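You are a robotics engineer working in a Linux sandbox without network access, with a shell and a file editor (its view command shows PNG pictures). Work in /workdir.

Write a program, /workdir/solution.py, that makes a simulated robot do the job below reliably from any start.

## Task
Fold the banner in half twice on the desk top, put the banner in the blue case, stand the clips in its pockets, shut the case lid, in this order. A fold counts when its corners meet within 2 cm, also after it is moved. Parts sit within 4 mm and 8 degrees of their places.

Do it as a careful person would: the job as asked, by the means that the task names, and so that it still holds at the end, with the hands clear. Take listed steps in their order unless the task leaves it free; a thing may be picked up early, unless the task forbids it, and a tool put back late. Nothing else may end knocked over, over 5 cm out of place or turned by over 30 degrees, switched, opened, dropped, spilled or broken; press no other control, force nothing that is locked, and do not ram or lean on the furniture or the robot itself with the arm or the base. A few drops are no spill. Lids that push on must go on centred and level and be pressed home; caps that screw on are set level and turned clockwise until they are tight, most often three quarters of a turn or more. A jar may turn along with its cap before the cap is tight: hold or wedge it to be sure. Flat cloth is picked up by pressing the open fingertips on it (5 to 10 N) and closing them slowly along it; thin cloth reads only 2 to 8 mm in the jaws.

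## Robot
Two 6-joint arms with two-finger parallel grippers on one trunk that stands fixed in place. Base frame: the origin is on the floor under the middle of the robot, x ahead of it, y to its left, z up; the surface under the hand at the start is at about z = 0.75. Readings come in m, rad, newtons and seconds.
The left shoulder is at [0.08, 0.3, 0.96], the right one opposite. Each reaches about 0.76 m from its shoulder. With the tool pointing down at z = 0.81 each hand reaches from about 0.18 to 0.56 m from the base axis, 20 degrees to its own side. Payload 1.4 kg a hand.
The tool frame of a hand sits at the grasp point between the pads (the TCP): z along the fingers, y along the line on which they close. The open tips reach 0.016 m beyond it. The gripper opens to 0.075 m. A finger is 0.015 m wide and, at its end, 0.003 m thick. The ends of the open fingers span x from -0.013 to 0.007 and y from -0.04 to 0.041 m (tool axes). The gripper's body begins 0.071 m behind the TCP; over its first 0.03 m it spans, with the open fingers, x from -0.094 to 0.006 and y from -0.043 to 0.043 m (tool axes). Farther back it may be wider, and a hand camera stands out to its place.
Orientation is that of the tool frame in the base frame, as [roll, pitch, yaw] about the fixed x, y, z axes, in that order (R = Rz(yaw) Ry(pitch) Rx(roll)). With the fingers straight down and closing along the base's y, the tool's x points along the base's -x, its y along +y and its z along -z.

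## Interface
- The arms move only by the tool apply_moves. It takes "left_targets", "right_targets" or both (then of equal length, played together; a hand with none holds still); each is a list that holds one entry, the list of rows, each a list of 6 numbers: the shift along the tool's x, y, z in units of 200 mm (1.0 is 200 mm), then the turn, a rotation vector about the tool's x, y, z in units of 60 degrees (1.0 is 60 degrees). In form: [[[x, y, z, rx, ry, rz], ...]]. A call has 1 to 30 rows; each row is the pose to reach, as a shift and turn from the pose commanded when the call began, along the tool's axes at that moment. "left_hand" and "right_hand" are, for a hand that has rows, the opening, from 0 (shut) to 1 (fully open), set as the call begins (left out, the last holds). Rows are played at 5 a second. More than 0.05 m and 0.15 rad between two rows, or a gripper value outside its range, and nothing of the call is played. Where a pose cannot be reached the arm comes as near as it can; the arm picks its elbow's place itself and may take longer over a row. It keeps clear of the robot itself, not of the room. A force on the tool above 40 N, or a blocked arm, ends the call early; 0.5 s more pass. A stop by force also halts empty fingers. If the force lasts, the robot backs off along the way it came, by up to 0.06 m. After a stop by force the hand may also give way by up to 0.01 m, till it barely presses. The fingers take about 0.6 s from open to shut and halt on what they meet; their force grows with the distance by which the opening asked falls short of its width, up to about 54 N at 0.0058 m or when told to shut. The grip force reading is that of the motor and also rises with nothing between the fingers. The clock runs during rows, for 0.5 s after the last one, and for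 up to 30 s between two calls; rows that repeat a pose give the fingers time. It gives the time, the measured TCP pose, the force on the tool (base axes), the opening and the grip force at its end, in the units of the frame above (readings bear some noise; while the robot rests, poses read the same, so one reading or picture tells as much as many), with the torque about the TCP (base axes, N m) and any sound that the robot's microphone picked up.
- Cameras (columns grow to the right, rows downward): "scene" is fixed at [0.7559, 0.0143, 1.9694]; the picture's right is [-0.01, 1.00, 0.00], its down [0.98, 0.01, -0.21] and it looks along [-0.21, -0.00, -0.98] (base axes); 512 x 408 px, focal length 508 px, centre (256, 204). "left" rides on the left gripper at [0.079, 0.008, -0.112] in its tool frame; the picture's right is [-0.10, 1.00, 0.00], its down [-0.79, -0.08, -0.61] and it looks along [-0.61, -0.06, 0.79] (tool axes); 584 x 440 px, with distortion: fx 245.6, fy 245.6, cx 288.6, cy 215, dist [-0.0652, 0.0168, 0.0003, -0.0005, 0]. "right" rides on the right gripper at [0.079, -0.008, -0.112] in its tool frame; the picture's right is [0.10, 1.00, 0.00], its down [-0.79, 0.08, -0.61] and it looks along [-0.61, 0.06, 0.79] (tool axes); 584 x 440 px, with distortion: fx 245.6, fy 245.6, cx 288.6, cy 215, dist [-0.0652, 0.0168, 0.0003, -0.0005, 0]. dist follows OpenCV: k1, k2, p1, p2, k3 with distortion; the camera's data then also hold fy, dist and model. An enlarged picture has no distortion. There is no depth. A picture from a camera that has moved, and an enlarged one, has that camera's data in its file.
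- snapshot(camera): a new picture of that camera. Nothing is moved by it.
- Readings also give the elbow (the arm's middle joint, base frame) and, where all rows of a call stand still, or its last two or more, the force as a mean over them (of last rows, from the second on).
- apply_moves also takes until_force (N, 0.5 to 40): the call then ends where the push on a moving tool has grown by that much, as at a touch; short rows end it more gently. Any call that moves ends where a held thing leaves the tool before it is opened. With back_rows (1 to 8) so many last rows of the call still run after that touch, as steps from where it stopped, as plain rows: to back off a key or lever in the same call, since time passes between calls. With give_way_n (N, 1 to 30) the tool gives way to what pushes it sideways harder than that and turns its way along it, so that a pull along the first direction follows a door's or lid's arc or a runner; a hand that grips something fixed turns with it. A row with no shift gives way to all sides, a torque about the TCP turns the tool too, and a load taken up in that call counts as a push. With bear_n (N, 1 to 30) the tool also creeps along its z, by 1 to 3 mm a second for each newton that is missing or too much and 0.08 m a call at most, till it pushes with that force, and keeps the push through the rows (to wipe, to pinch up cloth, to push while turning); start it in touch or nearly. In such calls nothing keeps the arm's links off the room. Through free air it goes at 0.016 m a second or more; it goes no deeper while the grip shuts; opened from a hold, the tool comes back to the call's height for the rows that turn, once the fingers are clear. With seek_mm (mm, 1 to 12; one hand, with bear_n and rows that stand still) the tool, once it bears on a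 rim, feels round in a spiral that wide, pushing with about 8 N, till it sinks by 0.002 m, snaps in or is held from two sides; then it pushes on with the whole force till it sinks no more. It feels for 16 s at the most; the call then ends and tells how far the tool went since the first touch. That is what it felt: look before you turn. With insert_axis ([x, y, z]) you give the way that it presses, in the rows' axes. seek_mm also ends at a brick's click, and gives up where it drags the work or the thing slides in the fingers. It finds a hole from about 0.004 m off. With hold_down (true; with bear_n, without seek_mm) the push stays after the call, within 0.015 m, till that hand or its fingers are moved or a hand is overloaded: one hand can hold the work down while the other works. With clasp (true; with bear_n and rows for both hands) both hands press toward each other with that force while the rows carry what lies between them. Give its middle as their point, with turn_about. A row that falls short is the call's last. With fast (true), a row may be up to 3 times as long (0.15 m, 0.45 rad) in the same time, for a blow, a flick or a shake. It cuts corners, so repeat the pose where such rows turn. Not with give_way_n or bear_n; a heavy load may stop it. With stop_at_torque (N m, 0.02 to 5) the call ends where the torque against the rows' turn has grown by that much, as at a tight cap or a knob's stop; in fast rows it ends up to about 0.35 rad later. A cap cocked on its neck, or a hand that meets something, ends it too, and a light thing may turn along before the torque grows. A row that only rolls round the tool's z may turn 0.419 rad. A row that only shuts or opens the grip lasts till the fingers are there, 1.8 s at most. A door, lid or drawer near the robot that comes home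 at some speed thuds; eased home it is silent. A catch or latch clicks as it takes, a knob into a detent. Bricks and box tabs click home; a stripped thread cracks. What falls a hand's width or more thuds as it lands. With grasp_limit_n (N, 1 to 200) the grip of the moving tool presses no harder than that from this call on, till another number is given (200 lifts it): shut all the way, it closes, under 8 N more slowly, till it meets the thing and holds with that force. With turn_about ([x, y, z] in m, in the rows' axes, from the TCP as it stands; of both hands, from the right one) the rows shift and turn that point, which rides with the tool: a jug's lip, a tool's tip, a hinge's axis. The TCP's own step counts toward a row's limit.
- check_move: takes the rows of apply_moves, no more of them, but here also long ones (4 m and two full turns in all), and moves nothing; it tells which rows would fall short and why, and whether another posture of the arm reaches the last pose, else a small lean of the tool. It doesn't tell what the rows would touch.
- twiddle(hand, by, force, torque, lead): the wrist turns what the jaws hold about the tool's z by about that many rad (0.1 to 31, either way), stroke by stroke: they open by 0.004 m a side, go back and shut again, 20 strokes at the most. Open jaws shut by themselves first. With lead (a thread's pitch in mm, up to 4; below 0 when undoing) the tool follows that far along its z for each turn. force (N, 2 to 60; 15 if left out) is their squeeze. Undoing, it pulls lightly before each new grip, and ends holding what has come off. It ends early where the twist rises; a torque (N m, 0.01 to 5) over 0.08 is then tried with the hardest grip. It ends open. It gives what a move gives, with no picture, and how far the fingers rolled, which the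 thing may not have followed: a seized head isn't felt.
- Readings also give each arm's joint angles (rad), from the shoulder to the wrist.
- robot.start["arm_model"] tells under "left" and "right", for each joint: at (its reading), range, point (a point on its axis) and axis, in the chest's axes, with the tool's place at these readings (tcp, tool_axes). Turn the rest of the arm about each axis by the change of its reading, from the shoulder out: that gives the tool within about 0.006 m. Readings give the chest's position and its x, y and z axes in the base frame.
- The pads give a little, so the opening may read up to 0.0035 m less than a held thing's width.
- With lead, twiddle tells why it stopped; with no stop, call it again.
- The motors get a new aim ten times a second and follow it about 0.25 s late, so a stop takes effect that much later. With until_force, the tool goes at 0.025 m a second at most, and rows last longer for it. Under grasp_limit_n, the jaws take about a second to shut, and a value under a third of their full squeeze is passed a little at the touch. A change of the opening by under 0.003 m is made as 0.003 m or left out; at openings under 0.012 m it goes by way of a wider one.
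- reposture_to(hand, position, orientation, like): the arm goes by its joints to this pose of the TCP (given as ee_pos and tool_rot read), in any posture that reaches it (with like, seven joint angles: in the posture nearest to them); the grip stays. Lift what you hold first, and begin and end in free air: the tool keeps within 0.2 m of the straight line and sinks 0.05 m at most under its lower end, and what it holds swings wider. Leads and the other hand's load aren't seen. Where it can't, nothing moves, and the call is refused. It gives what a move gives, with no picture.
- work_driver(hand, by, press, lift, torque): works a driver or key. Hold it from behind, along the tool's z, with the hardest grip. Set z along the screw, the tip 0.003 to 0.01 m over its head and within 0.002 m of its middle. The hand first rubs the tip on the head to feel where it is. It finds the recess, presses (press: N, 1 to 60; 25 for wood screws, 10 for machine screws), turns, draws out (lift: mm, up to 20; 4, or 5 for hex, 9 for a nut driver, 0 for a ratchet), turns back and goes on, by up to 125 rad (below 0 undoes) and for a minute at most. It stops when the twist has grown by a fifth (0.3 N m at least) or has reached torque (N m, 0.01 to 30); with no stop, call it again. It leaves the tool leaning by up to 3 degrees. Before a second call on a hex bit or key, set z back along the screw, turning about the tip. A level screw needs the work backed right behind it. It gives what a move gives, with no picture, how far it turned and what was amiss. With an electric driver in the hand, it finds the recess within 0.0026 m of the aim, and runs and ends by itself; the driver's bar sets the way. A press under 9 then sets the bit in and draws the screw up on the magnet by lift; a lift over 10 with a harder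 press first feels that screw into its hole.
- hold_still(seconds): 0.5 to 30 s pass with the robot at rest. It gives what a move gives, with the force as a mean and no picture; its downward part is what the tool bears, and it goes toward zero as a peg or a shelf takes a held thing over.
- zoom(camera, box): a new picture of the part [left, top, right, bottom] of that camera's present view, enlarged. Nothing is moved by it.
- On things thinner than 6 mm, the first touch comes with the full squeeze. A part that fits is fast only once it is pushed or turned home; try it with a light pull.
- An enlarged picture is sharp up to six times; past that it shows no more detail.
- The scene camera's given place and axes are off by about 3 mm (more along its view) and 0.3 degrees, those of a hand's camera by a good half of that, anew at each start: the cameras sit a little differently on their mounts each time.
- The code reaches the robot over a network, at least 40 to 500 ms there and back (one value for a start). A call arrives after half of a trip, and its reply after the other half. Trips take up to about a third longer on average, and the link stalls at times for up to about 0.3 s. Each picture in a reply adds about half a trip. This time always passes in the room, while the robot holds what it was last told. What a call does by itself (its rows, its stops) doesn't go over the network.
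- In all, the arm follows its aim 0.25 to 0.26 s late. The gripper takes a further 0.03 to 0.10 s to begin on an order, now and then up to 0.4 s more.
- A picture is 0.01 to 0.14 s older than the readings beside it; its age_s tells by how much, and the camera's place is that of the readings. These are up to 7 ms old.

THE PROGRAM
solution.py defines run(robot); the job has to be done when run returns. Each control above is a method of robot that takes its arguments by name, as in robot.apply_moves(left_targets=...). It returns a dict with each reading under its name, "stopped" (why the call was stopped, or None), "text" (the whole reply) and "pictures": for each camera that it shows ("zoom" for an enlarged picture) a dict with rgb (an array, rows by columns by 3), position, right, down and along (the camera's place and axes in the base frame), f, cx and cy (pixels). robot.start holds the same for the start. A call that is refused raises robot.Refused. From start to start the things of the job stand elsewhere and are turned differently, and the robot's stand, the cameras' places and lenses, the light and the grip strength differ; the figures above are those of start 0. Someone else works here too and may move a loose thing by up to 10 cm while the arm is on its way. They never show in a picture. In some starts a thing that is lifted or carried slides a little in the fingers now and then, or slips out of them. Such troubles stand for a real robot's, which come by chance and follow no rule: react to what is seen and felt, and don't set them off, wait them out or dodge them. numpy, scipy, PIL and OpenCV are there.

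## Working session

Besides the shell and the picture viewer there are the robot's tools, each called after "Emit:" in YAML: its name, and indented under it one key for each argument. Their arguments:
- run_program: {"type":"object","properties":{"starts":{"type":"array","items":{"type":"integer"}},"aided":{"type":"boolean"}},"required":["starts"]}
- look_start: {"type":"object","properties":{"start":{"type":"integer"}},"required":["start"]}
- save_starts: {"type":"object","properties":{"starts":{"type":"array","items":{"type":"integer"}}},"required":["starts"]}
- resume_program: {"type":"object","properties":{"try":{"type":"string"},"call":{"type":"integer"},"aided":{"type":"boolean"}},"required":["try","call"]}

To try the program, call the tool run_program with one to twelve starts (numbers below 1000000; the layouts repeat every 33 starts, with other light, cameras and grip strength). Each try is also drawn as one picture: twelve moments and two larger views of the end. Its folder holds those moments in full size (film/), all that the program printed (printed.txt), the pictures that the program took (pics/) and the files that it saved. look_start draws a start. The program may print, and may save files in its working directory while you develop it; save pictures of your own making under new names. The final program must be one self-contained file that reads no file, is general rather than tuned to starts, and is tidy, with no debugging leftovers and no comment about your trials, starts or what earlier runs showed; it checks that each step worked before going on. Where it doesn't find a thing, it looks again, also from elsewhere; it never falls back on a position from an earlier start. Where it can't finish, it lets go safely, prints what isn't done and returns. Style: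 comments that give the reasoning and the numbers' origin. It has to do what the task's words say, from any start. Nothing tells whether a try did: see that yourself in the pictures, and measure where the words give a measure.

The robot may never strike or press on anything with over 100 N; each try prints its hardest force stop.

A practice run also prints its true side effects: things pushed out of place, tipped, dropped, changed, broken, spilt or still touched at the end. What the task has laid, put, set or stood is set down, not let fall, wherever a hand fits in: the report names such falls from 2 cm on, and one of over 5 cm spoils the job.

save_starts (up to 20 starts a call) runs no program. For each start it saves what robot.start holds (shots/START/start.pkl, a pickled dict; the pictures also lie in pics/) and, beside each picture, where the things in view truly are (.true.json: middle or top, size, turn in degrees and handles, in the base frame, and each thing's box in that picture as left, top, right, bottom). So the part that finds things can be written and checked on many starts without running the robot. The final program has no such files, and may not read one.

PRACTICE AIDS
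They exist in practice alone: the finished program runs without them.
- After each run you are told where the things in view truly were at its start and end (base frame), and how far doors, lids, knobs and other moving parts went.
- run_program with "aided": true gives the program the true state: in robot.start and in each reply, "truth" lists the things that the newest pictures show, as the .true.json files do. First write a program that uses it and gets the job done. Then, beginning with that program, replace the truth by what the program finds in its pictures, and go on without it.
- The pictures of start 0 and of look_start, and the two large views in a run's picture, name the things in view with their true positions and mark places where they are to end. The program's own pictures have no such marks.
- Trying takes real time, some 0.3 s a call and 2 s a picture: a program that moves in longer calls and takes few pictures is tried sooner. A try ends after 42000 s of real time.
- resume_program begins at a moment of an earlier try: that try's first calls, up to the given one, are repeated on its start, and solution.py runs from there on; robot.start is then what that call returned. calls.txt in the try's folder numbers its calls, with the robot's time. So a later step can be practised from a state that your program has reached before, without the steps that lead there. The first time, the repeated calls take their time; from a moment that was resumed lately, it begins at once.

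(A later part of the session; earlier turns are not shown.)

```bash
cd /workdir && cat src/20_pictures.py src/27_models.py src/40_eyes.py src/48_crew.py
```

```text
# ---------------------------------------------------------------------------------------------
# Pictures
# ---------------------------------------------------------------------------------------------


class Camera:
    """A picture together with the place that it was taken from."""

    def __init__(self, picture):
        self.rgb = np.asarray(picture["rgb"])
        self.position = np.array(picture["position"], float)
        self.axes = np.array([picture["right"], picture["down"], picture["along"]], float).T
        self.focal = np.array([picture["f"], picture.get("fy", picture["f"])], float)
        # The given centre counts from the picture's corner, the pixel indices from a pixel's middle.
        self.centre = np.array([picture["cx"], picture["cy"]], float) - 0.5
        self.lens = np.array(picture.get("dist", np.zeros(5)), float)

    def moved(self, change, pivot):
        """This camera shifted by change[:3] and turned about the pivot by change[3:]."""
        camera, spin = copy(self), turn(change[3:])
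        camera.position, camera.axes = pivot + spin @ (self.position - pivot) + change[:3], spin @ self.axes
        return camera

    def pixels(self, points):
        local = (np.asarray(points) - self.position) @ self.axes
        depth = np.maximum(local[..., 2], 1e-3)
        x, y = np.clip(local[..., 0] / depth, -3, 3), np.clip(local[..., 1] / depth, -3, 3)
        k1, k2, p1, p2, k3 = self.lens
        r2 = x * x + y * y
        radial = 1 + r2 * (k1 + r2 * (k2 + r2 * k3))
        bent = np.stack([x * radial + 2 * p1 * x * y + p2 * (r2 + 2 * x * x),
                         y * radial + p1 * (r2 + 2 * y * y) + 2 * p2 * x * y], -1)
        return bent * self.focal + self.centre

    def rays(self, pixels):
        flat = ((np.asarray(pixels, float) - self.centre) / self.focal).reshape(-1, 1, 2)
        straight = cv2.undistortPoints(flat, np.eye(3), self.lens).reshape(-1, 2)
        return np.column_stack([straight, np.ones(len(straight))]) @ self.axes.T

    def on_plane(self, pixels, height):
        rays = self.rays(pixels)
        reach = (DESK_Z + height - self.position[2]) / np.minimum(rays[:, 2], -1e-3)
        return (self.position + rays * reach[:, None])[:, :2]

    def sample(self, image, points, outside=0):
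        """The values of an image of this camera where the points (an array of rows and columns) show."""
        where = self.pixels(points).astype(np.float32)
        return cv2.remap(image, where[..., 0], where[..., 1], cv2.INTER_LINEAR, borderValue=(outside,) * 4)


def tints(rgb):
    """Logarithmic red-to-green and blue-to-green ratios, which shadows leave alone, and the brightness."""
    logs = np.log(cv2.GaussianBlur(rgb.astype(np.float32), (0, 0), 0.6) + 6)
    return logs[..., 0] - logs[..., 1], logs[..., 2] - logs[..., 1], logs.mean(-1)


def purpleness(rgb):
    """About 0.55 on the banner's ground, 0.15 on its print and near 0 on desk, robot, case and clips."""
    red, blue, _ = tints(rgb)
    return np.where(blue > -0.05, 0.55 * blue + 0.83 * red, np.minimum(0.55 * blue + 0.83 * red, 0)).astype(np.float32)


def blueness(rgb):
    """1 on the case, about a half on the banner and 0 on the desk, grey things and clips."""
    red, blue, _ = tints(rgb)
    return np.clip((blue - red - 0.1) / 0.7, 0, 1)


def orangeness(rgb):
    """1 on the clips and 0 on the desk, whose red tints were measured as over 0.4 and under 0.19; 0 on the banner."""
    red, blue, _ = tints(rgb)
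    return np.clip((red - 0.14) / 0.3, 0, 1) * np.clip((0.05 - blue) / 0.25, 0, 1)


def disc(radius):
    return cv2.getStructuringElement(cv2.MORPH_ELLIPSE, (2 * radius + 1, 2 * radius + 1))


def covered(rgb):
    """The pixels of banner and clips, and those next to them."""
    return cv2.dilate(((purpleness(rgb) > 0.3) | (orangeness(rgb) > 0.5)).astype(np.uint8), disc(3)) > 0


def fill_hull(mask, pixels):
    cv2.fillConvexPoly(mask, cv2.convexHull(np.clip(pixels, -4000, 4000).round().astype(np.int32)), 1)


def box_corners(low, high):
    return np.array(list(product(*zip(low, high))))


class Chart:
    """A level rectangle over the desk as a grid of cells: rows run along x, columns along y."""

    def __init__(self, low, high, height=0.0, cell=0.001):
        self.low, self.cell = np.array(low, float), cell
        x, y = (np.arange(low[k], high[k], cell) for k in (0, 1))
        self.points = np.stack([*np.meshgrid(x, y, indexing="ij"), np.full((len(x), len(y)), DESK_Z + height)], -1)

    def read(self, image, places):
        """An image's values at places on the desk."""
        cells = (np.asarray(places) - self.low) / self.cell
        return ndimage.map_coordinates(image, np.moveaxis(cells, -1, 0), order=1)

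    def outline(self, mask):
        """The longest outline in a mask, counterclockwise on the desk."""
        contours, _ = cv2.findContours(mask.astype(np.uint8), cv2.RETR_EXTERNAL, cv2.CHAIN_APPROX_NONE)
        line = self.low + max(contours, key=len)[:, 0, ::-1] * self.cell
        return line if cv2.contourArea(line.astype(np.float32), True) > 0 else line[::-1]
# ---------------------------------------------------------------------------------------------
# The case and the clips
# ---------------------------------------------------------------------------------------------

# The case's own frame lies on the desk under its middle, with x toward the hinge.
# The sizes were measured by fitting these boxes to pictures from many sides.
CASE_HALF, CASE_INSIDE, CASE_RIM, CASE_FLOOR = 0.1277, 0.125, 0.041, 0.004
FRAME_TOP, DIVIDER_X = 0.012, (-0.0675, -0.0625)
POCKET_X, POCKET_YS, POCKET_HALF = -0.0962, (-0.09, -0.03, 0.03, 0.09), (0.0137, 0.0212)
HINGE = np.array([0.131, 0.0, 0.046])
LID_OPEN, LID_LENGTH = np.radians(105), 0.258
TAB_END, TAB_HALF = 0.28, 0.03
CLIP_HALF, CLIP_HEIGHT, CLIP_WALL = (0.02, 0.0125), 0.03, 0.004


def case_body():
    """Floor, divider, walls, rounded corners and the grey frame. The pockets' edges show at the frame's top."""
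    outer, inner, end, foot = CASE_HALF, CASE_INSIDE, 0.122, 0.003
    boxes = [([-inner, -inner, foot], [inner, inner, CASE_FLOOR], 1),
             ([DIVIDER_X[0], -inner, foot], [DIVIDER_X[1], inner, FRAME_TOP + 0.002], 1)]
    for near, far in ((-outer, -inner), (inner, outer)):
        boxes += [([near, -end, foot], [far, end, CASE_RIM], 1), ([-end, near, foot], [end, far, CASE_RIM], 1)]
    for x, y in product((-0.124, 0.124), repeat=2):
        boxes.append(([x - 0.0022, y - 0.0022, foot], [x + 0.0022, y + 0.0022, CASE_RIM], 1))
    front, back = POCKET_X - POCKET_HALF[0], POCKET_X + POCKET_HALF[0]
    for near, far in ((-inner, front), (back, DIVIDER_X[0])):
        boxes.append(([near, -inner, CASE_FLOOR], [far, inner, FRAME_TOP], 0))
    cuts = [-inner] + [y + side * POCKET_HALF[1] for y in POCKET_YS for side in (-1, 1)] + [inner]
    boxes += [([front, cuts[k], CASE_FLOOR], [back, cuts[k + 1], FRAME_TOP], k % 2) for k in range(len(cuts) - 1)]
    return Solid.of(boxes, 0.007)


CASE_BODY = case_body()
# The lid as it lies when shut, seen from the hinge.
CASE_LID = Solid.of([([-LID_LENGTH, -0.1272, -0.002], [-0.001, 0.1272, 0.002], 1)], 0.007)


class Case:
    """Where the case stands and how far its lid is open."""

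    def __init__(self, x, y, yaw, lid=LID_OPEN):
        self.place, self.yaw, self.lid = np.array([x, y]), yaw, lid

    def point(self, local):
        return at(self.place, 0) + np.asarray(local) @ yawed(self.yaw).T

    def local(self, points):
        return (np.asarray(points) - at(self.place, 0)) @ yawed(self.yaw)

    def solid(self):
        return (CASE_BODY + CASE_LID.placed(HINGE, turn([0, self.lid, 0]))).placed(at(self.place, 0), yawed(self.yaw))

    def on_lid(self, radius, y=0.0, above=0.0):
        """The point of the lid this far from the hinge."""
        return self.point(HINGE + turn([0, self.lid, 0]) @ [-radius, y, above])

    def clearance(self, hand, pose, walls=True):
        """How far the arm stays from the lid, and from the case's body."""
        middles, radii = arm_spheres(hand, pose)
        local = self.local(middles)
        from_hinge = (local - HINGE) @ turn([0, self.lid, 0])
        beyond = [np.abs(from_hinge + [TAB_END / 2, 0, 0]) - [TAB_END / 2, CASE_HALF, 0.004]]
        if walls:
            beyond.append(np.abs(local) - [CASE_HALF, CASE_HALF, CASE_RIM])
        return float((np.linalg.norm(np.maximum(beyond, 0), axis=-1) - radii).min())


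# A clip is a channel that is open upward and at its ends; its frame lies under its middle, x along it.
CLIP = Solid.of([([-CLIP_HALF[0], near, 0], [CLIP_HALF[0], far, top], 1) for near, far, top in (
    (-CLIP_HALF[1], CLIP_WALL - CLIP_HALF[1], CLIP_HEIGHT), (CLIP_HALF[1] - CLIP_WALL, CLIP_HALF[1], CLIP_HEIGHT),
    (CLIP_WALL - CLIP_HALF[1], CLIP_HALF[1] - CLIP_WALL, CLIP_WALL))], 0.003)
# ---------------------------------------------------------------------------------------------
# Looking
# ---------------------------------------------------------------------------------------------

# Drawn back and aside, the hands hide least of the desk from the scene camera.
PARKED = {hand: (np.array([0.16, 0.5 * SIDE[hand], 1.0]), tool(0.9 * SIDE[hand])) for hand in HANDS}


class Eyes:
    """Takes pictures with the cameras' true places, and keeps track of the case."""

    def __init__(self, robot, arms):
        self.robot, self.arms = robot, arms
        self.overview = Camera(robot.start["pictures"]["scene"])
        self.scene_error = np.zeros(6)
        self.mount_error = {hand: np.zeros(6) for hand in HANDS}
        self.case = self.first_case = None

    def scene(self, points=None):
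        """A picture of the scene camera, enlarged to just hold the given points."""
        if points is None:
            camera = Camera(self.robot.snapshot(camera="scene")["pictures"]["scene"])
        else:
            pixels, size = self.overview.pixels(points), np.array(self.overview.rgb.shape[1::-1])
            low = np.clip(np.floor(pixels.min(0)) - 3, 0, size - 20)
            high = np.clip(np.ceil(pixels.max(0)) + 4, low + 20, size)
            camera = Camera(self.robot.zoom(camera="scene", box=[int(v) for v in (*low, *high)])["pictures"]["zoom"])
        camera = camera.moved(self.scene_error, self.overview.position)
        camera.hidden = self._behind_arms(camera, HANDS)
        return camera

    def from_hand(self, hand):
        arms = self.arms
        camera = Camera(self.robot.snapshot(camera=hand)["pictures"][hand])
        (read_at, read_axes), (point, axes) = arms.reading(hand), arms.pose(hand)
        camera = camera.moved(np.append(point - read_at, turn_between(read_axes, axes)), read_at)
        camera = camera.moved((self.mount_error[hand].reshape(2, 3) @ axes.T).ravel(), point)
        # The outline of fingers and gripper, traced in a picture and taken back into the tool's axes.
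        mask = np.zeros(camera.rgb.shape[:2], np.uint8)
        finger = np.array([[0.007, 0, 0.017], [0.007, 0.004, 0.017], [-0.005, 0.016, -0.015], [-0.028, 0.06, -0.038],
                           [-0.045, 0.05, -0.055], [-0.045, 0, -0.04]]) + [0, arms.gap(hand) / 2, 0]
        body = np.array([[x, y, z] for x, z in ((-0.03, -0.038), (-0.06, -0.13)) for y in (-0.075, 0.075)])
        for part in (finger, finger * [1, -1, 1], body):
            fill_hull(mask, camera.pixels(point + part @ axes.T))
        camera.hidden = cv2.dilate(mask, disc(3)) > 0
        return camera

    def _behind_arms(self, camera, hands):
        """The pixels that the arms may hide, from generous boxes round their links."""
        mask = np.zeros(camera.rgb.shape[:2], np.uint8)
        cube = box_corners([-1] * 3, [1] * 3)
        for hand in hands:
            point, axes = self.arms.pose(hand)
            links = [np.append(ARM_ROOT[hand], SHOULDER_Z), np.array(self.arms.state[hand + "_elbow"]),
                     point - axes @ (WRIST_TO_TCP + [0, 0, WRIST_LINK]), point - axes @ (WRIST_TO_TCP - [0, 0, 0.05])]
            for start, end, girth in zip(links, links[1:], (0.04, 0.04, 0.05)):
                fill_hull(mask, camera.pixels(np.vstack([start + girth * cube, end + girth * cube])))
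            half = self.arms.gap(hand) / 2
            fingers = np.vstack([box_corners([-0.013, -half - 0.004, 0], [0.007, half + 0.004, TIP]),
                                 box_corners([-0.085, -0.06, -0.11], [0.006, 0.06, -0.06])])
            for part in (fingers, box_corners([0, -0.03, -0.16], [0.105, 0.03, -0.09])):
                fill_hull(mask, camera.pixels(point + part @ axes.T))
        return mask > 0

    def find_case(self, camera):
        """Look for the open case all over the desk, and fit it in an enlarged picture. Returns whether it was found."""
        colour = blueness(camera.rgb)
        chart = Chart([0.1, -0.9], [0.8, 0.5], FRAME_TOP, 0.005)
        seen = camera.sample(np.where(camera.hidden, 0, colour - 0.5).astype(np.float32), chart.points)
        # From above it is a blue square with a grey frame round four pockets, and bare desk before and beside it.
        offsets = np.stack(np.meshgrid(*[np.arange(-0.22, 0.221, 0.005)] * 2, indexing="ij"), -1)
        yaws, scores = np.radians(np.arange(-36, 37, 6)), []
        for yaw in yaws:
            x, y = np.moveaxis(offsets @ yawed(yaw)[:2, :2], -1, 0)
            out = np.maximum(abs(x), abs(y)) - CASE_HALF
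            pocket = (abs(x - POCKET_X) < POCKET_HALF[0]) & (np.abs(y[..., None] - POCKET_YS).min(-1) < POCKET_HALF[1])
            pattern = np.select([(out > 0.02) & (out < 0.05) & (x < 0), out > 0, pocket, x < DIVIDER_X[0]], [-1, 0, 2, -2], 1)
            scores.append(cv2.filter2D(seen, -1, pattern.astype(np.float32), borderType=cv2.BORDER_CONSTANT))
        score, yaw = np.max(scores, 0), yaws[np.argmax(scores, 0)]
        peaks = np.argwhere(score == ndimage.maximum_filter(score, 9))
        peaks = sorted(map(tuple, peaks), key=lambda peak: -score[peak])[:6]
        # Other blue things look much the same at this coarse scale; the edges tell them apart.
        fits = [self._fit_case(camera, Case(*chart.points[peak][:2], yaw[peak]), (8, 5, 3)) for peak in peaks]
        if not self.check_case(max(fits, key=lambda fit: fit[1])[0]):
            return False
        self.first_case = self.first_case or self.case
        return True

    def check_case(self, *guesses):
        """Fit the case, which is light and may have been pushed, in an enlarged picture. Returns whether it fits."""
        camera = self.scene(guesses[0].point(box_corners([-0.18, -0.17, 0], [0.2, 0.17, 0.1])))
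        camera.hidden |= covered(camera.rgb)
        case, match = max((self._fit_case(camera, guess, (12, 6, 3)) for guess in guesses), key=lambda fit: fit[1])
        log('case', mm(case.place), np.degrees([case.yaw, case.lid]).round(1), round(match, 2))
        if match > 0.5:
            self.case = case
        return match > 0.5

    @staticmethod
    def _fit_case(camera, guess, reaches):
        numbers, _, match = fit_edges(lambda v: (Case(*v).solid(), camera), [*guess.place, guess.yaw, guess.lid],
                                      [0.03, 0.03, 0.2, 0.05], blueness(camera.rgb), reaches, camera.hidden)
        return Case(*numbers), match

    def register(self, camera, pivot, spread, reaches):
        """How a camera has to be shifted and turned to see the case where it stands."""
        solid = self.case.solid()
        return fit_edges(lambda change: (solid, camera.moved(change, pivot)), np.zeros(6), spread,
                         blueness(camera.rgb), reaches, camera.hidden)

    def case_from(self, hand, camera):
        """The case's origin and axes as they are to a hand, from its picture; None if the case isn't made out."""
        point, camera = self.arms.pose(hand)[0], copy(camera)
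        camera.hidden = camera.hidden | covered(camera.rgb)
        change, _, match = self.register(camera, point, [0.006] * 3 + [0.02] * 3, (14, 8, 4, 3))
        log('  case from hand', mm(change[:3]), np.degrees(change[3:]).round(1), round(match, 2))
        # The hand truly is elsewhere by that change, so to the hand the case seems off the other way.
        back = turn(-change[3:])
        origin = point + back @ (at(self.case.place, 0) - point - change[:3])
        return (origin, back @ yawed(self.case.yaw)) if match > 0.45 else None

    def desk(self, low, high):
        """An enlarged picture of a part of the desk, in which the lid with its purple label and orange tab is masked."""
        camera = self.scene(box_corners(at(low, 0), at(high, 0.03)))
        mask = camera.hidden.astype(np.uint8)
        for length, half in ((LID_LENGTH, CASE_HALF), (TAB_END + 0.015, TAB_HALF + 0.015)):
            corners = product((0, length), (-half, half), (-0.005, 0.005))
            fill_hull(mask, camera.pixels([self.case.on_lid(*corner) for corner in corners]))
        camera.hidden = mask > 0
        return camera

    def banner(self, camera=None):
        """The banner as it lies on the desk to the left of the case."""
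        low, high = self.first_case.place + [-0.21, 0.1], self.first_case.place + [0.36, 0.84]
        return BannerView(camera or self.desk(low, high), low, high)

    def corner(self, hand, expected, within, height=0.002):
        """A corner of the banner near an expected one, as that hand's camera shows it, or None."""
        view = BannerView(self.from_hand(hand), expected.place - within - 0.06, expected.place + within + 0.06, height)
        corner = view.corner(expected, within)
        dbg_corner(view, expected, corner, hand)
        return corner

    def clips(self, camera=None):
        """The clips on the desk to the left of the case."""
        low, high = self.first_case.place + [-0.2, 0.14], self.first_case.place + [0.42, 0.95]
        camera = camera or self.desk(low, high)
        clips = [fit_clip(camera, place, mask) for place, mask in orange_patches(camera) if ((low < place) & (place < high)).all()]
        log('clips', [(mm(c.place), round(np.degrees(c.yaw)), round(c.match, 2)) for c in clips])
        return [clip for clip in clips if clip.match > 0.25]

    def clips_at_case(self):
        """The clips in the case and before it."""
        camera = self.desk(*np.sort(self.case.point([[-0.18, -0.16, 0], [0.1, 0.16, 0]])[:, :2], 0))
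        clips = [fit_clip(camera, place, mask, CASE_FLOOR) for place, mask in orange_patches(camera)]
        log('clips at case', [(mm(self.case.local(at(c.place, 0))[:2] - [POCKET_X, 0]), round(np.degrees(c.yaw)), round(c.match, 2)) for c in clips])
        return [clip for clip in clips if abs(self.case.local(at(clip.place, 0))[1]) < 0.14]
# ---------------------------------------------------------------------------------------------
# Getting about
# ---------------------------------------------------------------------------------------------

TRAVEL_HEIGHT = 0.14  # of the TCP, clear of the case's walls, the clips and the crumpled banner


def raised(pose, by):
    return pose[0] + UP * by, pose[1]


class Crew:
    """Arms and eyes together: what every step of the job builds on."""

    def __init__(self, arms, eyes):
        self.arms, self.eyes = arms, eyes

    @property
    def case(self):
        return self.eyes.case

    @property
    def edge(self):
        """The desk's near edge, which the case stands a little way behind."""
        return self.eyes.first_case.place[0] - 0.175

    def route(self, hand, goal, height, pace):
        """Rows to a goal: up, round and down, drawn back toward the robot as far as the open lid requires."""
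        start = self.arms.aim[hand]

        def aloft(pose, back):
            point = np.append(pose[0][:2], max(pose[0][2], DESK_Z + height))
            if back == 0:
                return within_reach(hand, (point, pose[1]))
            out = point[:2] - ARM_ROOT[hand]
            point[:2] -= unit(out) * np.clip(norm(out) - 0.28, 0, back)
            return upright(hand, point, yaw_of(pose[1]))

        def leg(a, b, speed, between=blend):
            count = int(np.ceil(stride(a, b) / (ROW_TIME * min(speed, pace)) - 0.01))
            return [within_reach(hand, between(a, b, step / count)) for step in range(1, count + 1)]

        best, most = None, -np.inf
        enough = min(0.035, *(self.case.clearance(hand, pose, walls=False) - 0.003 for pose in (start, goal)))
        for back in (0, 0.06, 0.12, 0.2, 0.3):
            corners = [start, aloft(start, 0), aloft(start, back), aloft(goal, back), aloft(goal, 0), goal]
            # The arm trails its rows and so cuts corners, which matters most on the way up and down.
            rows = leg(*corners[0:2], 0.22) + leg(*corners[1:3], 0.3)
            rows += leg(*corners[2:4], 0.42, lambda a, b, share: swung(hand, a, b, share))
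            rows += leg(*corners[3:5], 0.3) + leg(*corners[4:6], 0.18) + [goal]
            room = min(self.case.clearance(hand, pose, walls=False) for pose in rows)
            if room > most:
                best, most = rows, room
            if room >= enough:
                break
        if most < 0.015: log('TIGHT ROUTE', hand, round(most, 3), round(enough, 3))
        return best

    def travel(self, goals, gaps=None, height=TRAVEL_HEIGHT, wait=0, pace=0.5):
        rows = {hand: self.route(hand, goal, height, pace) for hand, goal in goals.items()}
        return self.arms.play_all(rows, gaps, wait)

    def park(self, hands=HANDS):
        away = {hand: PARKED[hand] for hand in hands if stride(self.arms.aim[hand], PARKED[hand]) > 0.01}
        if away:
            self.travel(away)

    def other_views(self):
        """Pictures of the desk from the hands, for what the scene camera doesn't show. They start and end parked."""
        for hand, ys in (("left", (0.55, 0.25)), ("right", (-0.4, -0.1))):
            for y in ys:
                self.arms.go(hand, looking_pose(hand, at([0.25, y], 0.28), at([0.48, y], 0)), speed=0.3, wait=1)
                camera = self.eyes.from_hand(hand)
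                self.arms.go(hand, PARKED[hand], speed=0.3)
                yield camera

    def locate_case(self):
        """Find the case: where it was, else anywhere, else with the hands' cameras."""
        eyes = self.eyes
        if self.case and eyes.check_case(self.case):
            return
        if not (eyes.find_case(eyes.scene()) or any(map(eyes.find_case, self.other_views()))):
            raise Trouble("the open case is not to be seen")
```

```bash
cd /workdir && cat src/70_clips.py src/80_lid.py; cat dev/dbg.py; cat dev/e14.py
```

```text
# ---------------------------------------------------------------------------------------------
# The clips
# ---------------------------------------------------------------------------------------------

CLIP_GRIP_HEIGHT = 0.016  # of the fingertips over the clip's foot: they stay above the pockets' frame
CLIP_HOVER = 0.045  # from here the hand camera sees all of the clip past the fingers
CLIP_PACE = 0.25  # a clip that slips out at this speed is too slow to topple
# A pocket leaves 1.2 mm a side and the arm hits a place to about 2 mm, so the clip goes in leaning, one corner first.
POCKET_LEAN, POCKET_ENTRY = 0.14, 0.0035


class Hold:
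    """A way for a hand to hold a clip: the hand's yaw and tilt, and the clip's yaw against the hand's."""

    def __init__(self, hand, yaw, tilt, twist, opening):
        self.hand, self.yaw, self.tilt, self.twist, self.opening = hand, yaw, tilt, twist, opening
        self.high = 0.0  # how much higher than planned the fingers took it

    def pose(self, place, yaw, rise=0.0):
        """The hand's pose when the held clip stands at a place. Tilted fingers reach a little past its middle."""
        axes = tool(yaw, self.tilt)
        past, lower = (0.006 * self.tilt, 0.004) if self.tilt else (-0.003, 0.0)
        return at(place + past * heading(yaw), CLIP_GRIP_HEIGHT - lower + rise) - TIP * axes[:, 2], axes


class PocketView:
    """A pocket and the held clip as one picture shows both, so that the errors of arm and camera drop out.

    The seat is the shift of the clip's foot from the TCP and its turn, in the tool's axes.
    """

    def __init__(self, floor, axes, seat, hand_pose):
        self.floor, self.axes, self.seat = floor, axes, seat
        self.off = (hand_pose[0] + hand_pose[1] @ seat[:3] - floor) @ axes

    def pose(self, yaw, shift, height, lean=(0, 0)):
        """The hand's pose with the clip's foot this far from the pocket's floor, and its top leaning that way."""
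        axes = self.axes @ turn(np.append(across(lean), 0)) @ tool(yaw) @ turn(-self.seat[3:])
        return self.floor + self.axes @ np.append(shift, height) - axes @ self.seat[:3], axes


class ClipHands(Crew):
    """Picks clips up, moves them about the desk and stands them in the pockets."""

    def __init__(self, arms, eyes):
        super().__init__(arms, eyes)
        self.others, self.outline = [], np.zeros((0, 2))  # the clips and the banner that a hand has to keep off

    def survey(self, count):
        """The clips on the desk; if the scene camera shows fewer than so many, the hands' cameras look too."""
        self.park()
        clips = self.eyes.clips()
        for camera in self.other_views() if len(clips) < count else ():
            clips += [new for new in self.eyes.clips(camera)
                      if new.match > 0.6 and all(norm(new.place - clip.place) > 0.035 for clip in clips)]
            if len(clips) >= count:
                break
        return clips

    def room(self, hand, pose, opening):
        """How far fingers, gripper and camera stay from the case and from what lies on the desk, taken as 35 mm high."""
        fingers = [[x, side * (opening / 2 + 0.006), 0.008, 0.007] for side in (-1, 1) for x in (-0.008, 0.003)]
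        spheres = np.vstack([fingers, HAND_SPHERES[[0, 1, 2, 3, 8, 9]]])
        middles = pose[0] + spheres[:, :3] @ pose[1].T
        things = np.vstack([self.outline] + [other.solid().edges()[0][:, :2] for other in self.others])
        level = np.linalg.norm(middles[:, None, :2] - things, axis=-1).min(1, initial=1)
        gaps = np.hypot(level, np.maximum(middles[:, 2] - DESK_Z - 0.035, 0)) - spheres[:, 3]
        return min(gaps.min(), self.case.clearance(hand, pose), off_trunk(hand, pose))

    def hold_for(self, hand, clip, then=None):
        """The best way to take a clip, with which the hand can also stand it at the place then; None if there is none.

        The right hand takes it as the pockets need it: upright and across its width.
        """
        out, best, least = outward(hand, clip.place), None, np.inf
        ways = product(range(4), (0, -0.25, 0.25, -0.5, 0.5), np.arange(0, 0.91, 0.1))
        for quarter, off, tilt in ways if hand == "left" else product((0, 2), [0], [0]):
            yaw = out + wrap(clip.yaw + quarter * np.pi / 2 + off - out)
            cost = 1.2 * (quarter % 2) + 4 * abs(off) + 2 * tilt + 0.3 * abs(yaw - out)
            if cost > least or abs(yaw - out) > MOST_TWIST:
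                continue
            width = 2 * (CLIP_HALF[0] * abs(np.sin(yaw - clip.yaw)) + CLIP_HALF[1] * abs(np.cos(yaw - clip.yaw)))
            hold = Hold(hand, yaw, tilt, quarter * np.pi / 2, width + (0.01 if clip.foot > 0 else 0.018))
            poses = [hold.pose(clip.place, yaw)] + ([] if then is None else [hold.pose(then, outward(hand, then))])
            if min(joint_room(hand, *pose) for pose in poses) > 0.05:
                cost += 200 * max(0.0, 0.008 - self.room(hand, poses[0], hold.opening))
                if cost < least:
                    best, least = hold, cost
        return best

    def sight(self, hand, clip):
        """The clip nearest to an expected one as the hand's camera shows it, or None."""
        camera = self.eyes.from_hand(hand)
        patches = [patch for patch in orange_patches(camera) if norm(patch[0] - clip.place) < 0.15]
        if not patches:
            return None
        seen = fit_clip(camera, *min(patches, key=lambda patch: norm(patch[0] - clip.place)), clip.foot, 0.005)
        log('sight', hand[0], mm(seen.place - clip.place), round(np.degrees(seen.yaw)), 'foot', mm(seen.foot), round(seen.match, 2))
        return seen if seen.match > 0.45 else None

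    def pick(self, hand, clip, then=None):
        """Returns the hold, or None if the clip wasn't got. It may have been moved meanwhile, so the hand looks first."""
        arms = self.arms
        for _ in range(3):
            self.others = [other for other in self.others if norm(other.place - clip.place) > 0.022]
            hold = self.hold_for(hand, clip, then)
            if hold is None:
                return None
            self.travel({hand: within_reach(hand, hold.pose(clip.place, hold.yaw, CLIP_HOVER))}, {hand: hold.opening}, wait=1)
            seen = self.sight(hand, clip)
            if seen is None:
                return None
            turned = wrap(seen.yaw - clip.yaw, np.pi)
            if norm(seen.place - clip.place) < 0.02 and abs(turned) < 0.25:
                break
            clip = Clip(*seen.place, seen.yaw, clip.foot)
        else:
            return None
        hold.yaw += turned
        arms.go(hand, within_reach(hand, hold.pose(seen.place, hold.yaw, seen.foot + 0.025)), speed=0.1, wait=1)
        lag = (arms.aim[hand][0] - arms.pose(hand)[0])[:2]
        arms.go(hand, hold.pose(seen.place + lag, hold.yaw, seen.foot), speed=0.06)
        log('pick', hand[0], mm(seen.place), 'yaw', round(np.degrees(hold.yaw)), 'tilt', round(hold.tilt, 1), 'twist', round(hold.twist, 1), 'off', mm(arms.pose(hand)[0] - hold.pose(seen.place, hold.yaw, seen.foot)[0]))
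        arms.grip({hand: 0.0}, grasp_limit_n=30)
        hold.high = arms.pose(hand)[0][2] - hold.pose(seen.place, hold.yaw, seen.foot)[0][2]
        log('gap', arms.gap(hand))
        if self.has_clip(hand):
            return hold
        arms.grip({hand: hold.opening})
        return None

    def has_clip(self, hand):
        return 0.019 < self.arms.gap(hand) < 0.05

    def put(self, hold, place, yaw):
        """Stand the held clip on the desk, with the hand at the given yaw. Returns whether it came along."""
        arms, hand = self.arms, hold.hand
        if self.travel({hand: within_reach(hand, hold.pose(place, yaw, 0.02))}, height=0.09, pace=CLIP_PACE):
            arms.grip({hand: 0.0})
        if not self.has_clip(hand):
            return False
        # Aiming a little into the desk, the soft arm makes sure that the clip stands before the fingers open.
        arms.go(hand, within_reach(hand, hold.pose(place, yaw, 0.012)), hold.pose(place, yaw, hold.high - 0.005), speed=[0.15, 0.05])
        log('put', hand[0], mm(place), 'off', mm(arms.pose(hand)[0] - hold.pose(place, yaw, hold.high)[0]), arms.state[hand + '_force'])
        arms.grip({hand: hold.opening})
        arms.go(hand, within_reach(hand, hold.pose(place, yaw, 0.04)), speed=0.12)
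        return True

    def clear_lane(self):
        """Move the clips that stand where the banner has to be spread into a row at the desk top's left end."""
        side, moved = self.eyes.first_case.place[1], False
        for _ in range(8):
            clips = self.survey(len(POCKET_YS))
            self.outline = self.eyes.banner().line[::5]
            inside = [clip for clip in clips if clip.place[1] < side + 0.72
                      and (clip.place[0] < self.edge + 0.4 or np.linalg.norm(self.outline - clip.place, axis=1).min(initial=1) < 0.05)]
            if not inside:
                break
            clip = max(inside, key=lambda clip: clip.place[1] - clip.place[0])
            self.others = [other for other in clips if other is not clip]
            spots = [np.array([self.edge + x, side + y]) for y in (0.785, 0.86) for x in np.arange(0.045, 0.34, 0.01)]
            spot = next(spot for spot in spots if all(norm(spot - other.place) > 0.068 for other in self.others))
            hold = self.pick("left", clip, spot)
            if hold:
                self.put(hold, spot, outward("left", spot))
            moved = True
        self.outline = self.outline[:0]
        return moved

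    def set_out(self, hold):
        """Stand the held clip where the right hand can take it upright. Returns it, or None if it was lost."""
        best, least = None, np.inf
        for x, y in product(np.arange(0.05, 0.3, 0.02), np.arange(0.21, 0.6, 0.02)):
            place = np.array([self.edge + x, self.case.place[1] + y])
            cost = max(norm(place - ARM_ROOT["right"]) - 0.42, 0) * 20 + norm(place - ARM_ROOT[hold.hand])
            if cost < least and all(norm(place - other.place) > 0.085 for other in self.others):
                # Its length is to point toward the right arm, as far as the hand's yaw allows.
                out = outward(hold.hand, place)
                yaw = out + np.clip(wrap(outward("right", place) + hold.twist - out, np.pi), hold.tilt - 1.3, 1.3 - hold.tilt)
                pose = hold.pose(place, yaw)
                if joint_room(hold.hand, *pose) > 0.1 and self.room(hold.hand, pose, hold.opening) > 0.01:
                    best, least = (place, yaw), cost
        return Clip(*best[0], best[1] - hold.twist) if self.put(hold, *best) else None

    def view_pocket(self, pocket, seat):
        """What the right hand's camera shows of a pocket and the held clip, or None."""
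        camera, (point, axes) = self.eyes.from_hand("right"), self.arms.pose("right")
        case = self.eyes.case_from("right", camera)
        if case is None:
            return None
        screen = CASE_BODY.placed(*case).as_screen()
        seat, _, match = fit_edges(lambda v: (CLIP.placed(point + axes @ v[:3], axes @ turn(v[3:]) @ POINTING_DOWN) + screen, camera),
                                   seat, [0.003, 0.002, 0.002, 0.01, 0.04, 0.01], orangeness(camera.rgb), (14, 7, 4, 3), camera.hidden)
        view = PocketView(case[0] + case[1] @ [POCKET_X, pocket, CASE_FLOOR], case[1], seat, (point, axes))
        log('  seat', (seat[:3] * 1000).round(1), np.degrees(seat[3:]).round(1), round(match, 2), 'off', (view.off * 1000).round(1))
        dbg_pocket(self, pocket)
        return view if match > 0.35 else None

    def insert(self, hold, pocket, yaw):
        """Stand the clip that the right hand holds in a pocket; yaw is the hand's against the case. Returns whether it is in."""
        arms = self.arms
        seat = np.array([-0.003, 0, TIP + CLIP_GRIP_HEIGHT + hold.high, 0, 0, 0])
        above = self.case.point([POCKET_X, pocket, seat[2] + CASE_RIM + 0.012]), tool(self.case.yaw + yaw)
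        if self.travel({"right": above}, height=0.095, wait=1, pace=CLIP_PACE):
            return False
        view = self.view_pocket(pocket, seat)
        # Leaning away from the case's near wall and toward its middle keeps the fingers off the walls.
        way = np.array([1.0, -np.sign(pocket)])
        lean, entry = POCKET_LEAN * way, -POCKET_ENTRY * way
        for attempt in range(4):
            if view is None:
                return False
            if attempt:
                arms.go("right", view.pose(yaw, view.off[:2], 0.028), speed=0.06)
            arms.go("right", view.pose(yaw, entry * [0, 1], 0.03, lean), view.pose(yaw, entry, 0.02, lean), speed=0.05, wait=1)
            view = self.view_pocket(pocket, view.seat)
            if view is None:
                return False
            lag = (arms.aim["right"][0] - arms.pose("right")[0])[:2]
            # The low corner dips in; sliding on, it meets the pocket's two walls, and the clip's far edges clear the frame.
            steps = [(entry, 0.012, lean), (entry, 0.003, lean), (entry * [-1.3, 1], 0.001, lean), (entry * [-0.9, -1.3], -0.001, lean),
                     (entry * -0.4, -0.005, 0.3 * lean), (0 * entry, -0.007, 0 * lean)]
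            for step in dbg_steps(self, pocket, steps):
                arms.go("right", *[view.pose(yaw, shift + lag, *rest) for shift, *rest in step], speed=0.02)
            view = self.view_pocket(pocket, view.seat)
            if view and view.off[2] < 0.0035:
                arms.go("right", view.pose(yaw, view.off[:2], 0), speed=0.03)
                arms.grip({"right": 0.031})
                arms.go("right", raised(arms.aim["right"], 0.05), speed=0.08)
                return True
        return False

    def stands_in(self, clip, pocket):
        off = self.case.local(at(clip.place, 0))[:2] - [POCKET_X, pocket]
        return np.abs(off).max() < 0.0035 and abs(wrap(clip.yaw - self.case.yaw - np.pi / 2, np.pi)) < 0.12 and clip.match > 0.6

    def stand_clips(self):
        """Each clip goes from the left hand over the desk to the right one, which alone reaches all pockets."""
        for _ in range(12):
            self.park()
            self.locate_case()
            inside = self.eyes.clips_at_case()
            # The hand faces the way that its wrist turns most easily, and has the filled pockets behind it.
            side = 1 if outward("right", self.case.point([POCKET_X, 0, 0])) > self.case.yaw else -1
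            empty = [pocket for pocket in POCKET_YS[::side] if not any(self.stands_in(clip, pocket) for clip in inside)]
            if not empty:
                return
            astray = [clip for clip in inside if not any(self.stands_in(clip, pocket) for pocket in POCKET_YS)]
            self.others = astray or self.survey(len(empty))
            if not self.others:
                raise Trouble("a clip is not to be seen")
            clip = min(self.others, key=lambda clip: norm(clip.place - ARM_ROOT["right"]))
            if not astray and norm(clip.place - ARM_ROOT["right"]) > 0.46:
                hold = self.pick("left", min(self.others, key=lambda clip: norm(clip.place - ARM_ROOT["left"])))
                clip = hold and self.set_out(hold)
                self.park()
            hold = clip and self.pick("right", clip)
            if hold and not self.insert(hold, empty[0], side * np.pi / 2) and self.has_clip("right"):
                self.set_out(hold)
        raise Trouble("not all clips would go into the pockets")
# ---------------------------------------------------------------------------------------------
# The lid
# ---------------------------------------------------------------------------------------------

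TAB_GRIP = 0.273  # from the hinge; the fingertips, 12 mm past this, then miss the lid's edge as the tab swings round
MOST_PRESS = 36  # newtons, just under the arm's own force stop


class LidHand(Crew):
    """Takes the tab by its sides, so that it can pivot between the pads, and eases the lid down."""

    def on_tab(self, angle, shift, back=0.0):
        """The right hand's pose with the ends of its pads on the tab, drawn back along the fingers by so much."""
        tab = Case(*self.case.place, self.case.yaw, angle).on_lid(TAB_GRIP) + shift
        for tilt in np.arange(0.7 * min(angle, 1.0), 1.5, 0.02):
            axes = tool(self.case.yaw, tilt)
            point = tab - axes @ [-0.003, 0, 0.004]
            if joint_room("right", point, axes) > 0.12:
                break
        return point - back * axes[:, 2], axes

    def lower(self):
        arms, case = self.arms, self.case
        self.travel({"right": self.on_tab(case.lid, 0, 0.07)}, {"right": FULL_GAP}, wait=1)
        seen, tab = self.eyes.case_from("right", self.eyes.from_hand("right")), case.on_lid(TAB_GRIP)
        shift = seen[0] + seen[1] @ case.local(tab) - tab if seen else np.zeros(3)
        arms.go("right", self.on_tab(case.lid, shift), speed=0.08, wait=1)
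        arms.settle(["right"], 0.002, 2)
        dbg_lid(self, 'at tab', shift)
        arms.grip({"right": 0.0}, grasp_limit_n=25)
        if arms.gap("right") > TAB_HALF:
            path = [self.on_tab(share * case.lid + 0.04, share * shift) for share in np.linspace(1, 0, 19)[1:]]
            arms.go("right", *path, speed=[0.13] * 16 + [0.08] * 2)
        dbg_lid(self, 'down', shift)
        arms.grip({"right": FULL_GAP})
        point, axes = arms.aim["right"]
        arms.go("right", within_reach("right", (point - 0.05 * axes[:, 2], axes)), speed=0.12)

    def press(self):
        """Press the lid home, within the case's outline so that the case doesn't tip. Returns whether the catch clicked."""
        arms, clicks = self.arms, self.arms.clicks
        spot, axes = self.case.point([0.013 - CASE_HALF, 0, HINGE[2] + 0.002 + TIP]), tool(self.case.yaw)
        self.travel({"right": (spot + UP * 0.04, axes)}, {"right": 0.0}, wait=2)
        for depth in np.arange(0, 0.1, 0.008):
            stopped = arms.go("right", (spot - UP * depth, axes), speed=0.03)
            log('lid press', mm(depth), mm(arms.pose("right")[0] - spot), arms.state['right_force'], arms.clicks)
            if stopped or arms.clicks > clicks or arms.state["right_force"][2] > MOST_PRESS - 5:
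                break
        arms.go("right", (spot + UP * 0.05, axes), speed=0.1)
        return arms.clicks > clicks

    def look_at_lid(self):
        self.park()
        guesses = [Case(*self.case.place, self.case.yaw, np.radians(angle)) for angle in (0, 75, 90, 105)]
        if not (self.eyes.check_case(*guesses) or self.eyes.check_case(*guesses)):
            self.locate_case()

    def shut_lid(self):
        for _ in range(4):
            clicks = self.arms.clicks
            if self.case.lid > 0.5:
                self.lower()
                self.look_at_lid()
            if self.case.lid < 0.5:
                clicked = self.arms.clicks > clicks or self.press()
                self.look_at_lid()
                if clicked or abs(self.case.lid) < 0.02:
                    return
        raise Trouble("the lid would not shut")
import time as _time, pickle as _pickle
_T0=_time.time()
_A=[None]
def log(*x):
    t=_A[0].state['time'] if _A[0] else 0
    with open('log.txt','a') as f: print(f"[{t}|{_time.time()-_T0:.0f}]",*x,file=f)
def thing(r,name): return [t for t in r.get('truth',[]) if t['name']==name]
def show(a,tag,hands=HANDS):
    _A[0]=a
    for h in hands:
        p,R=a.pose(h)
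        log(tag,h[0],p.round(3),'err',np.round((p-a.aim[h][0])*1000).astype(int),np.round(np.degrees(turn_between(a.aim[h][1],R))).astype(int),'F',a.state[h+'_force'],'gap',a.gap(h),(a.state['stopped'] or '')[:90])
def mm(v): return str(np.round(np.asarray(v)*1000).astype(int).tolist()).replace(' ','')
def corners(r):
    t=thing(r,'banner')
    return np.array(t[0]['own_corners']) if t else None
def ban(r,tag=''):
    t=thing(r,'banner')
    if t:
        C=np.array(t[0]['own_corners'])
        log('  ban',tag,mm(C-[0,0,.75]),t[0].get('lies_open'),mm(t[0]['top_z']-.75),mm([norm(C[i]-C[(i+1)%4]) for i in range(4)])); return C
def hung(s,tag):
    s.eyes.robot.snapshot(camera='scene'); C=corners(s.eyes.robot.last)
    if C is not None: log('  ',tag,'corners-left',mm((C-s.arms.pose('left')[0])/10))
def proj0(c,p):
    d=np.array(p)-c['position']; z=d@c['along']
    return np.array([c['cx']+c['f']*(d@c['right'])/z,c['cy']+c['f']*(d@c['down'])/z])
def zoom_at(robot,c,p,half):
    u=proj0(c,p); r=half*c['f']/((np.array(p)-c['position'])@c['along'])
    box=[max(0,int(u[0]-r)),max(0,int(u[1]-r)),min(512,int(u[0]+r)),min(408,int(u[1]+r))]
    return robot.zoom(camera='scene',box=box)
def lean(hand,p,yaw=None,tmin=0.0,room=0.2):
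    o=outward(hand,p)
    for t in np.arange(tmin,1.5,0.05):
        R=tool(o if yaw is None else yaw,t,o)
        if joint_room(hand,np.array(p),R)>room: return np.array(p),R
    log('unreachable',hand,p); return np.array(p),tool(o if yaw is None else yaw,0.6,o)
class Spy:
    "keeps the truth of the last picture"
    def __init__(s,r): s.r=r; s.start=r.start; s.last=r.start; s.Refused=r.Refused; s.n=0
    def __getattr__(s,k):
        f=getattr(s.r,k)
        def g(*a,**kw):
            out=f(*a,**kw); s.n+=1
            s.t=out.get('time',getattr(s,'t',0))
            if out.get('pictures'): s.last=out
            if out.get('stopped'): log('STOP',k,out['stopped'][:160])
            return out
        return g
def run(robot):
    import traceback
    try: main(Spy(robot))
    except Exception: log(traceback.format_exc()[-900:])
_N=[0]
def save_view(v,label=''):
    im=np.ascontiguousarray(v.camera.sample(v.camera.rgb,v.chart.points)[...,::-1])
    px=lambda p:tuple(int(round(x)) for x in ((p-v.chart.low)/v.chart.cell)[::-1])
    if v.found:
        for p in v.line[::3]: cv2.circle(im,px(p),0,(0,255,0),-1)
        for t in v.tips:
            col=(0,255,255)
            for e in t.edges: cv2.line(im,px(t.place),px(t.place+e*0.02),col,1)
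            cv2.putText(im,f'{np.degrees(t.angle):.0f}',px(t.place-0.016*t.inward),0,0.6,col,2)
    cv2.putText(im,label+f' A={v.area:.3f}',(3,im.shape[0]-8),0,0.7,(255,255,255),2)
    _N[0]+=1; cv2.imwrite(f'view{_N[0]:02d}.jpg',im)
CK={}
def checkpoint(tag,a,e,extra=None):
    A={k:v for k,v in vars(a).items() if k!='robot'}; A['state']={k:v for k,v in a.state.items() if k not in('pictures','truth')}
    E={k:v for k,v in vars(e).items() if k not in('robot','arms','overview','case','first_case')}
    ov=dict(vars(e.overview)); ov['rgb']=e.overview.rgb.shape
    _pickle.dump(dict(n=a.robot.n,A=A,E=E,ov=ov,case=vars(e.case),first=vars(e.first_case),extra=extra,t=a.robot.t),open(f'ck_{tag}.pkl','wb'))
    log('checkpoint',tag,a.robot.n)
def restore(robot):
    import base64
    cks=[_pickle.loads(base64.b64decode(v)) for v in CK.values()]
    c=min(cks,key=lambda c:abs(c['t']-robot.start['time'])); log('restored',c['n'],c['t'],robot.start['time'])
    def mk(cls,d): o=cls.__new__(cls); vars(o).update(d); return o
    a=mk(Arms,c['A']); a.robot=robot; e=mk(Eyes,c['E']); e.robot,e.arms=robot,a
    e.overview=mk(Camera,c['ov']); e.overview.rgb=np.zeros(c['ov']['rgb'],np.uint8); e.case=mk(Case,c['case']); e.first_case=mk(Case,c['first'])
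    robot.n=c['n']; _A[0]=a; robot.extra=c['extra']
    return a,e
def begin(robot):
    if CK and robot.start.get('time',1)>0: return restore(robot)
    a=Arms(robot); _A[0]=a; e=Eyes(robot,a)
    a.follow({k:[(a.aim[k][0]+[0,0,0.04],a.aim[k][1]),PARKED[k]] for k in HANDS},speed=0.4)
    Crew(a,e).locate_case(); calibrate(e); checkpoint('cal',a,e)
    return a,e
def start_no():
    import os,re
    return os.getcwd()
def which(robot):
    "layout number from the truth"
    b=thing(robot.start,'banner')[0]['own_corners'][0]
    return min(LAYOUTS,key=lambda k:norm(np.array(LAYOUTS[k])-b))
def tclips(robot): log('  true',[(t['centre'],t['yaw'],t['tilt']) for t in robot.last.get('truth',[]) if 'clip' in t['name'] or t['name']=='blue case'])
LAYOUTS={0: [0.41, 0.13, 0.774], 1: [0.371, 0.095, 0.752], 2: [0.264, 0.204, 0.766], 3: [0.355, 0.111, 0.76], 4: [0.384, 0.037, 0.776], 5: [0.43, -0.028, 0.779], 6: [0.461, 0.215, 0.751], 7: [0.455, 0.172, 0.764], 8: [0.339, 0.218, 0.768], 9: [0.455, 0.103, 0.768], 10: [0.451, 0.269, 0.766], 11: [0.374, 0.198, 0.764], 12: [0.416, 0.285, 0.763], 13: [0.463, 0.358, 0.768], 14: [0.434, 0.213, 0.751], 15: [0.409, 0.361, 0.765], 16: [0.43, -0.039, 0.76], 17: [0.359, 0.042, 0.765], 18: [0.434, 0.183, 0.754], 19: [0.412, 0.157, 0.77], 20: [0.351, 0.272, 0.754], 21: [0.394, 0.184, 0.766], 22: [0.449, 0.252, 0.764], 23: [0.359, 0.181, 0.765], 24: [0.354, 0.311, 0.776], 25: [0.341, 0.253, 0.765], 26: [0.44, 0.336, 0.768], 27: [0.438, 0.376, 0.759], 28: [0.355, 0.179, 0.762], 29: [0.404, -0.034, 0.76], 30: [0.4, 0.203, 0.773], 31: [0.424, 0.162, 0.751], 32: [0.388, 0.235, 0.758]}
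def dbg_view(v,s): save_view(v); ban(s.eyes.robot.last)
def dbg_hung(s,tag): hung(s,tag)
def dbg_corner(v,ex,c,hand):
    log('  corner',hand[0],'exp',mm(ex.place),'got',c and (mm(c.place-ex.place),mm(c.missing)))
    im=np.ascontiguousarray(v.camera.sample(v.camera.rgb,v.chart.points)[...,::-1])
    px=lambda p:tuple(int(round(x)) for x in ((p-v.chart.low)/v.chart.cell)[::-1])
    if v.found:
        for p in v.line[v.seen][::3]: cv2.circle(im,px(p),0,(0,255,0),-1)
    cv2.circle(im,px(ex.place),2,(255,255,0),-1)
    if c: cv2.circle(im,px(c.place),2,(0,0,255),-1)
    _N[0]+=1; cv2.imwrite(f'corner{_N[0]:02d}.jpg',im)
def dbg_pinch(s,ps,tag):
    a=s.arms
    for p in ps:
        q,R=a.pose(p.hand); t=fingertips((q,R))-fingertips(p.pose(0))
        p.note=(getattr(p,'note','') if tag!='press' else '')+f" {tag} {1000*t[:2]@p.closing:.0f},{1000*t[:2]@across(p.closing):.0f},{1000*t[2]:.0f}"
        if tag=='up': log('pinch',p.hand[0],mm(p.tip.place),f'ang {np.degrees(p.tip.angle):.0f} yaw {np.degrees(p.yaw):.0f} tilt {p.tilt:.1f} askew {np.degrees(np.arccos(min(1,p.closing@p.tip.inward))):.0f}',p.note,'gap',a.gap(p.hand))
        if tag=='up': s.eyes.robot.snapshot(camera=p.hand)
def dbg_release(s,tag):
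    a=s.arms
    for h in HANDS: s.eyes.robot.snapshot(camera=h)
    if tag=='down': log(' tips',[(mm(fingertips(a.pose(h))-[0,0,.75]),mm(a.pose(h)[0]-a.aim[h][0])) for h in HANDS]); ban(s.eyes.robot.last,'down')
def dbg_fold(s,n):
    C=corners(s.eyes.robot.last)
    if C is None: return
    if n==1:
        i=np.argsort(C[:,1]); log('FOLD1 true',mm(C[i[2]]-C[i[3]]),mm(C[i[0]]-C[i[1]]))
    else: log('FOLD2 true',mm(max(norm(p-q) for p in C for q in C)),mm(C-C.mean(0)))
    checkpoint(f'fold{n}',s.arms,s.eyes)
def dbg_pocket(s,pocket):
    T=s.eyes.robot.last.get('truth',[]); c=[t for t in T if t['name']=='blue case']
    cl=[t for t in T if 'clip' in t['name']]
    if cl:
        q=s.arms.pose('right')[0]; t=min(cl,key=lambda t:norm(np.array(t['centre'])-q))
        o=np.array(c[0]['centre'][:2]) if c else s.case.place
        log('    true',mm(np.array(t['centre'])-[o[0]+POCKET_X,o[1]+pocket,.769]),t['yaw'],t['tilt'],c and (c[0]['centre'][:2],c[0]['yaw']),'F',s.arms.state['right_force'])
def dbg_steps(s,pocket,steps):
    if not getattr(s,'stepwise',False): yield steps; return
    for part in (steps[:2],steps[2:3],steps[3:4],steps[4:]):
        yield part
        if part[-1] is not steps[-1]: s.eyes.robot.snapshot(camera='right'); dbg_pocket(s,pocket)
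def dbg_lid(s,tag,shift):
    s.eyes.robot.snapshot(camera='right'); a=s.arms
    log('lid',tag,'shift',mm(shift),'err',mm(a.pose('right')[0]-a.aim['right'][0]),'gap',a.gap('right'),a.state['right_force'],[(t['name'],t.get('now'),t.get('centre')) for t in s.eyes.robot.last.get('truth',[]) if t['name'] in('case lid','blue case')])
def main(robot):
    n=which(robot); a,e=begin(robot)
    clips,cloth,lid=ClipHands(a,e),Stower(a,e),LidHand(a,e)
    cloth.variant=n%2; clips.stepwise=n%3==0
    ok=False
    for attempt in range(2):
        corners=cloth.spread(6-2*attempt,clips.clear_lane)
        if not corners: break
        checkpoint('flat',a,e,corners)
        tips=cloth.fold_once(corners)
        if tips and cloth.fold_again(tips):
            ok=cloth.stow(); log('STOW RESULT',ok); break
        if a.state['time']>330: break
    cloth.let_go()
    if ok or n%2==0:
        checkpoint('clips',a,e)
        if not ok: clips.outline=e.banner().line[::5]
        clips.stand_clips(); tclips(robot); checkpoint('lid',a,e)
        lid.shut_lid(); log('DONE')
```

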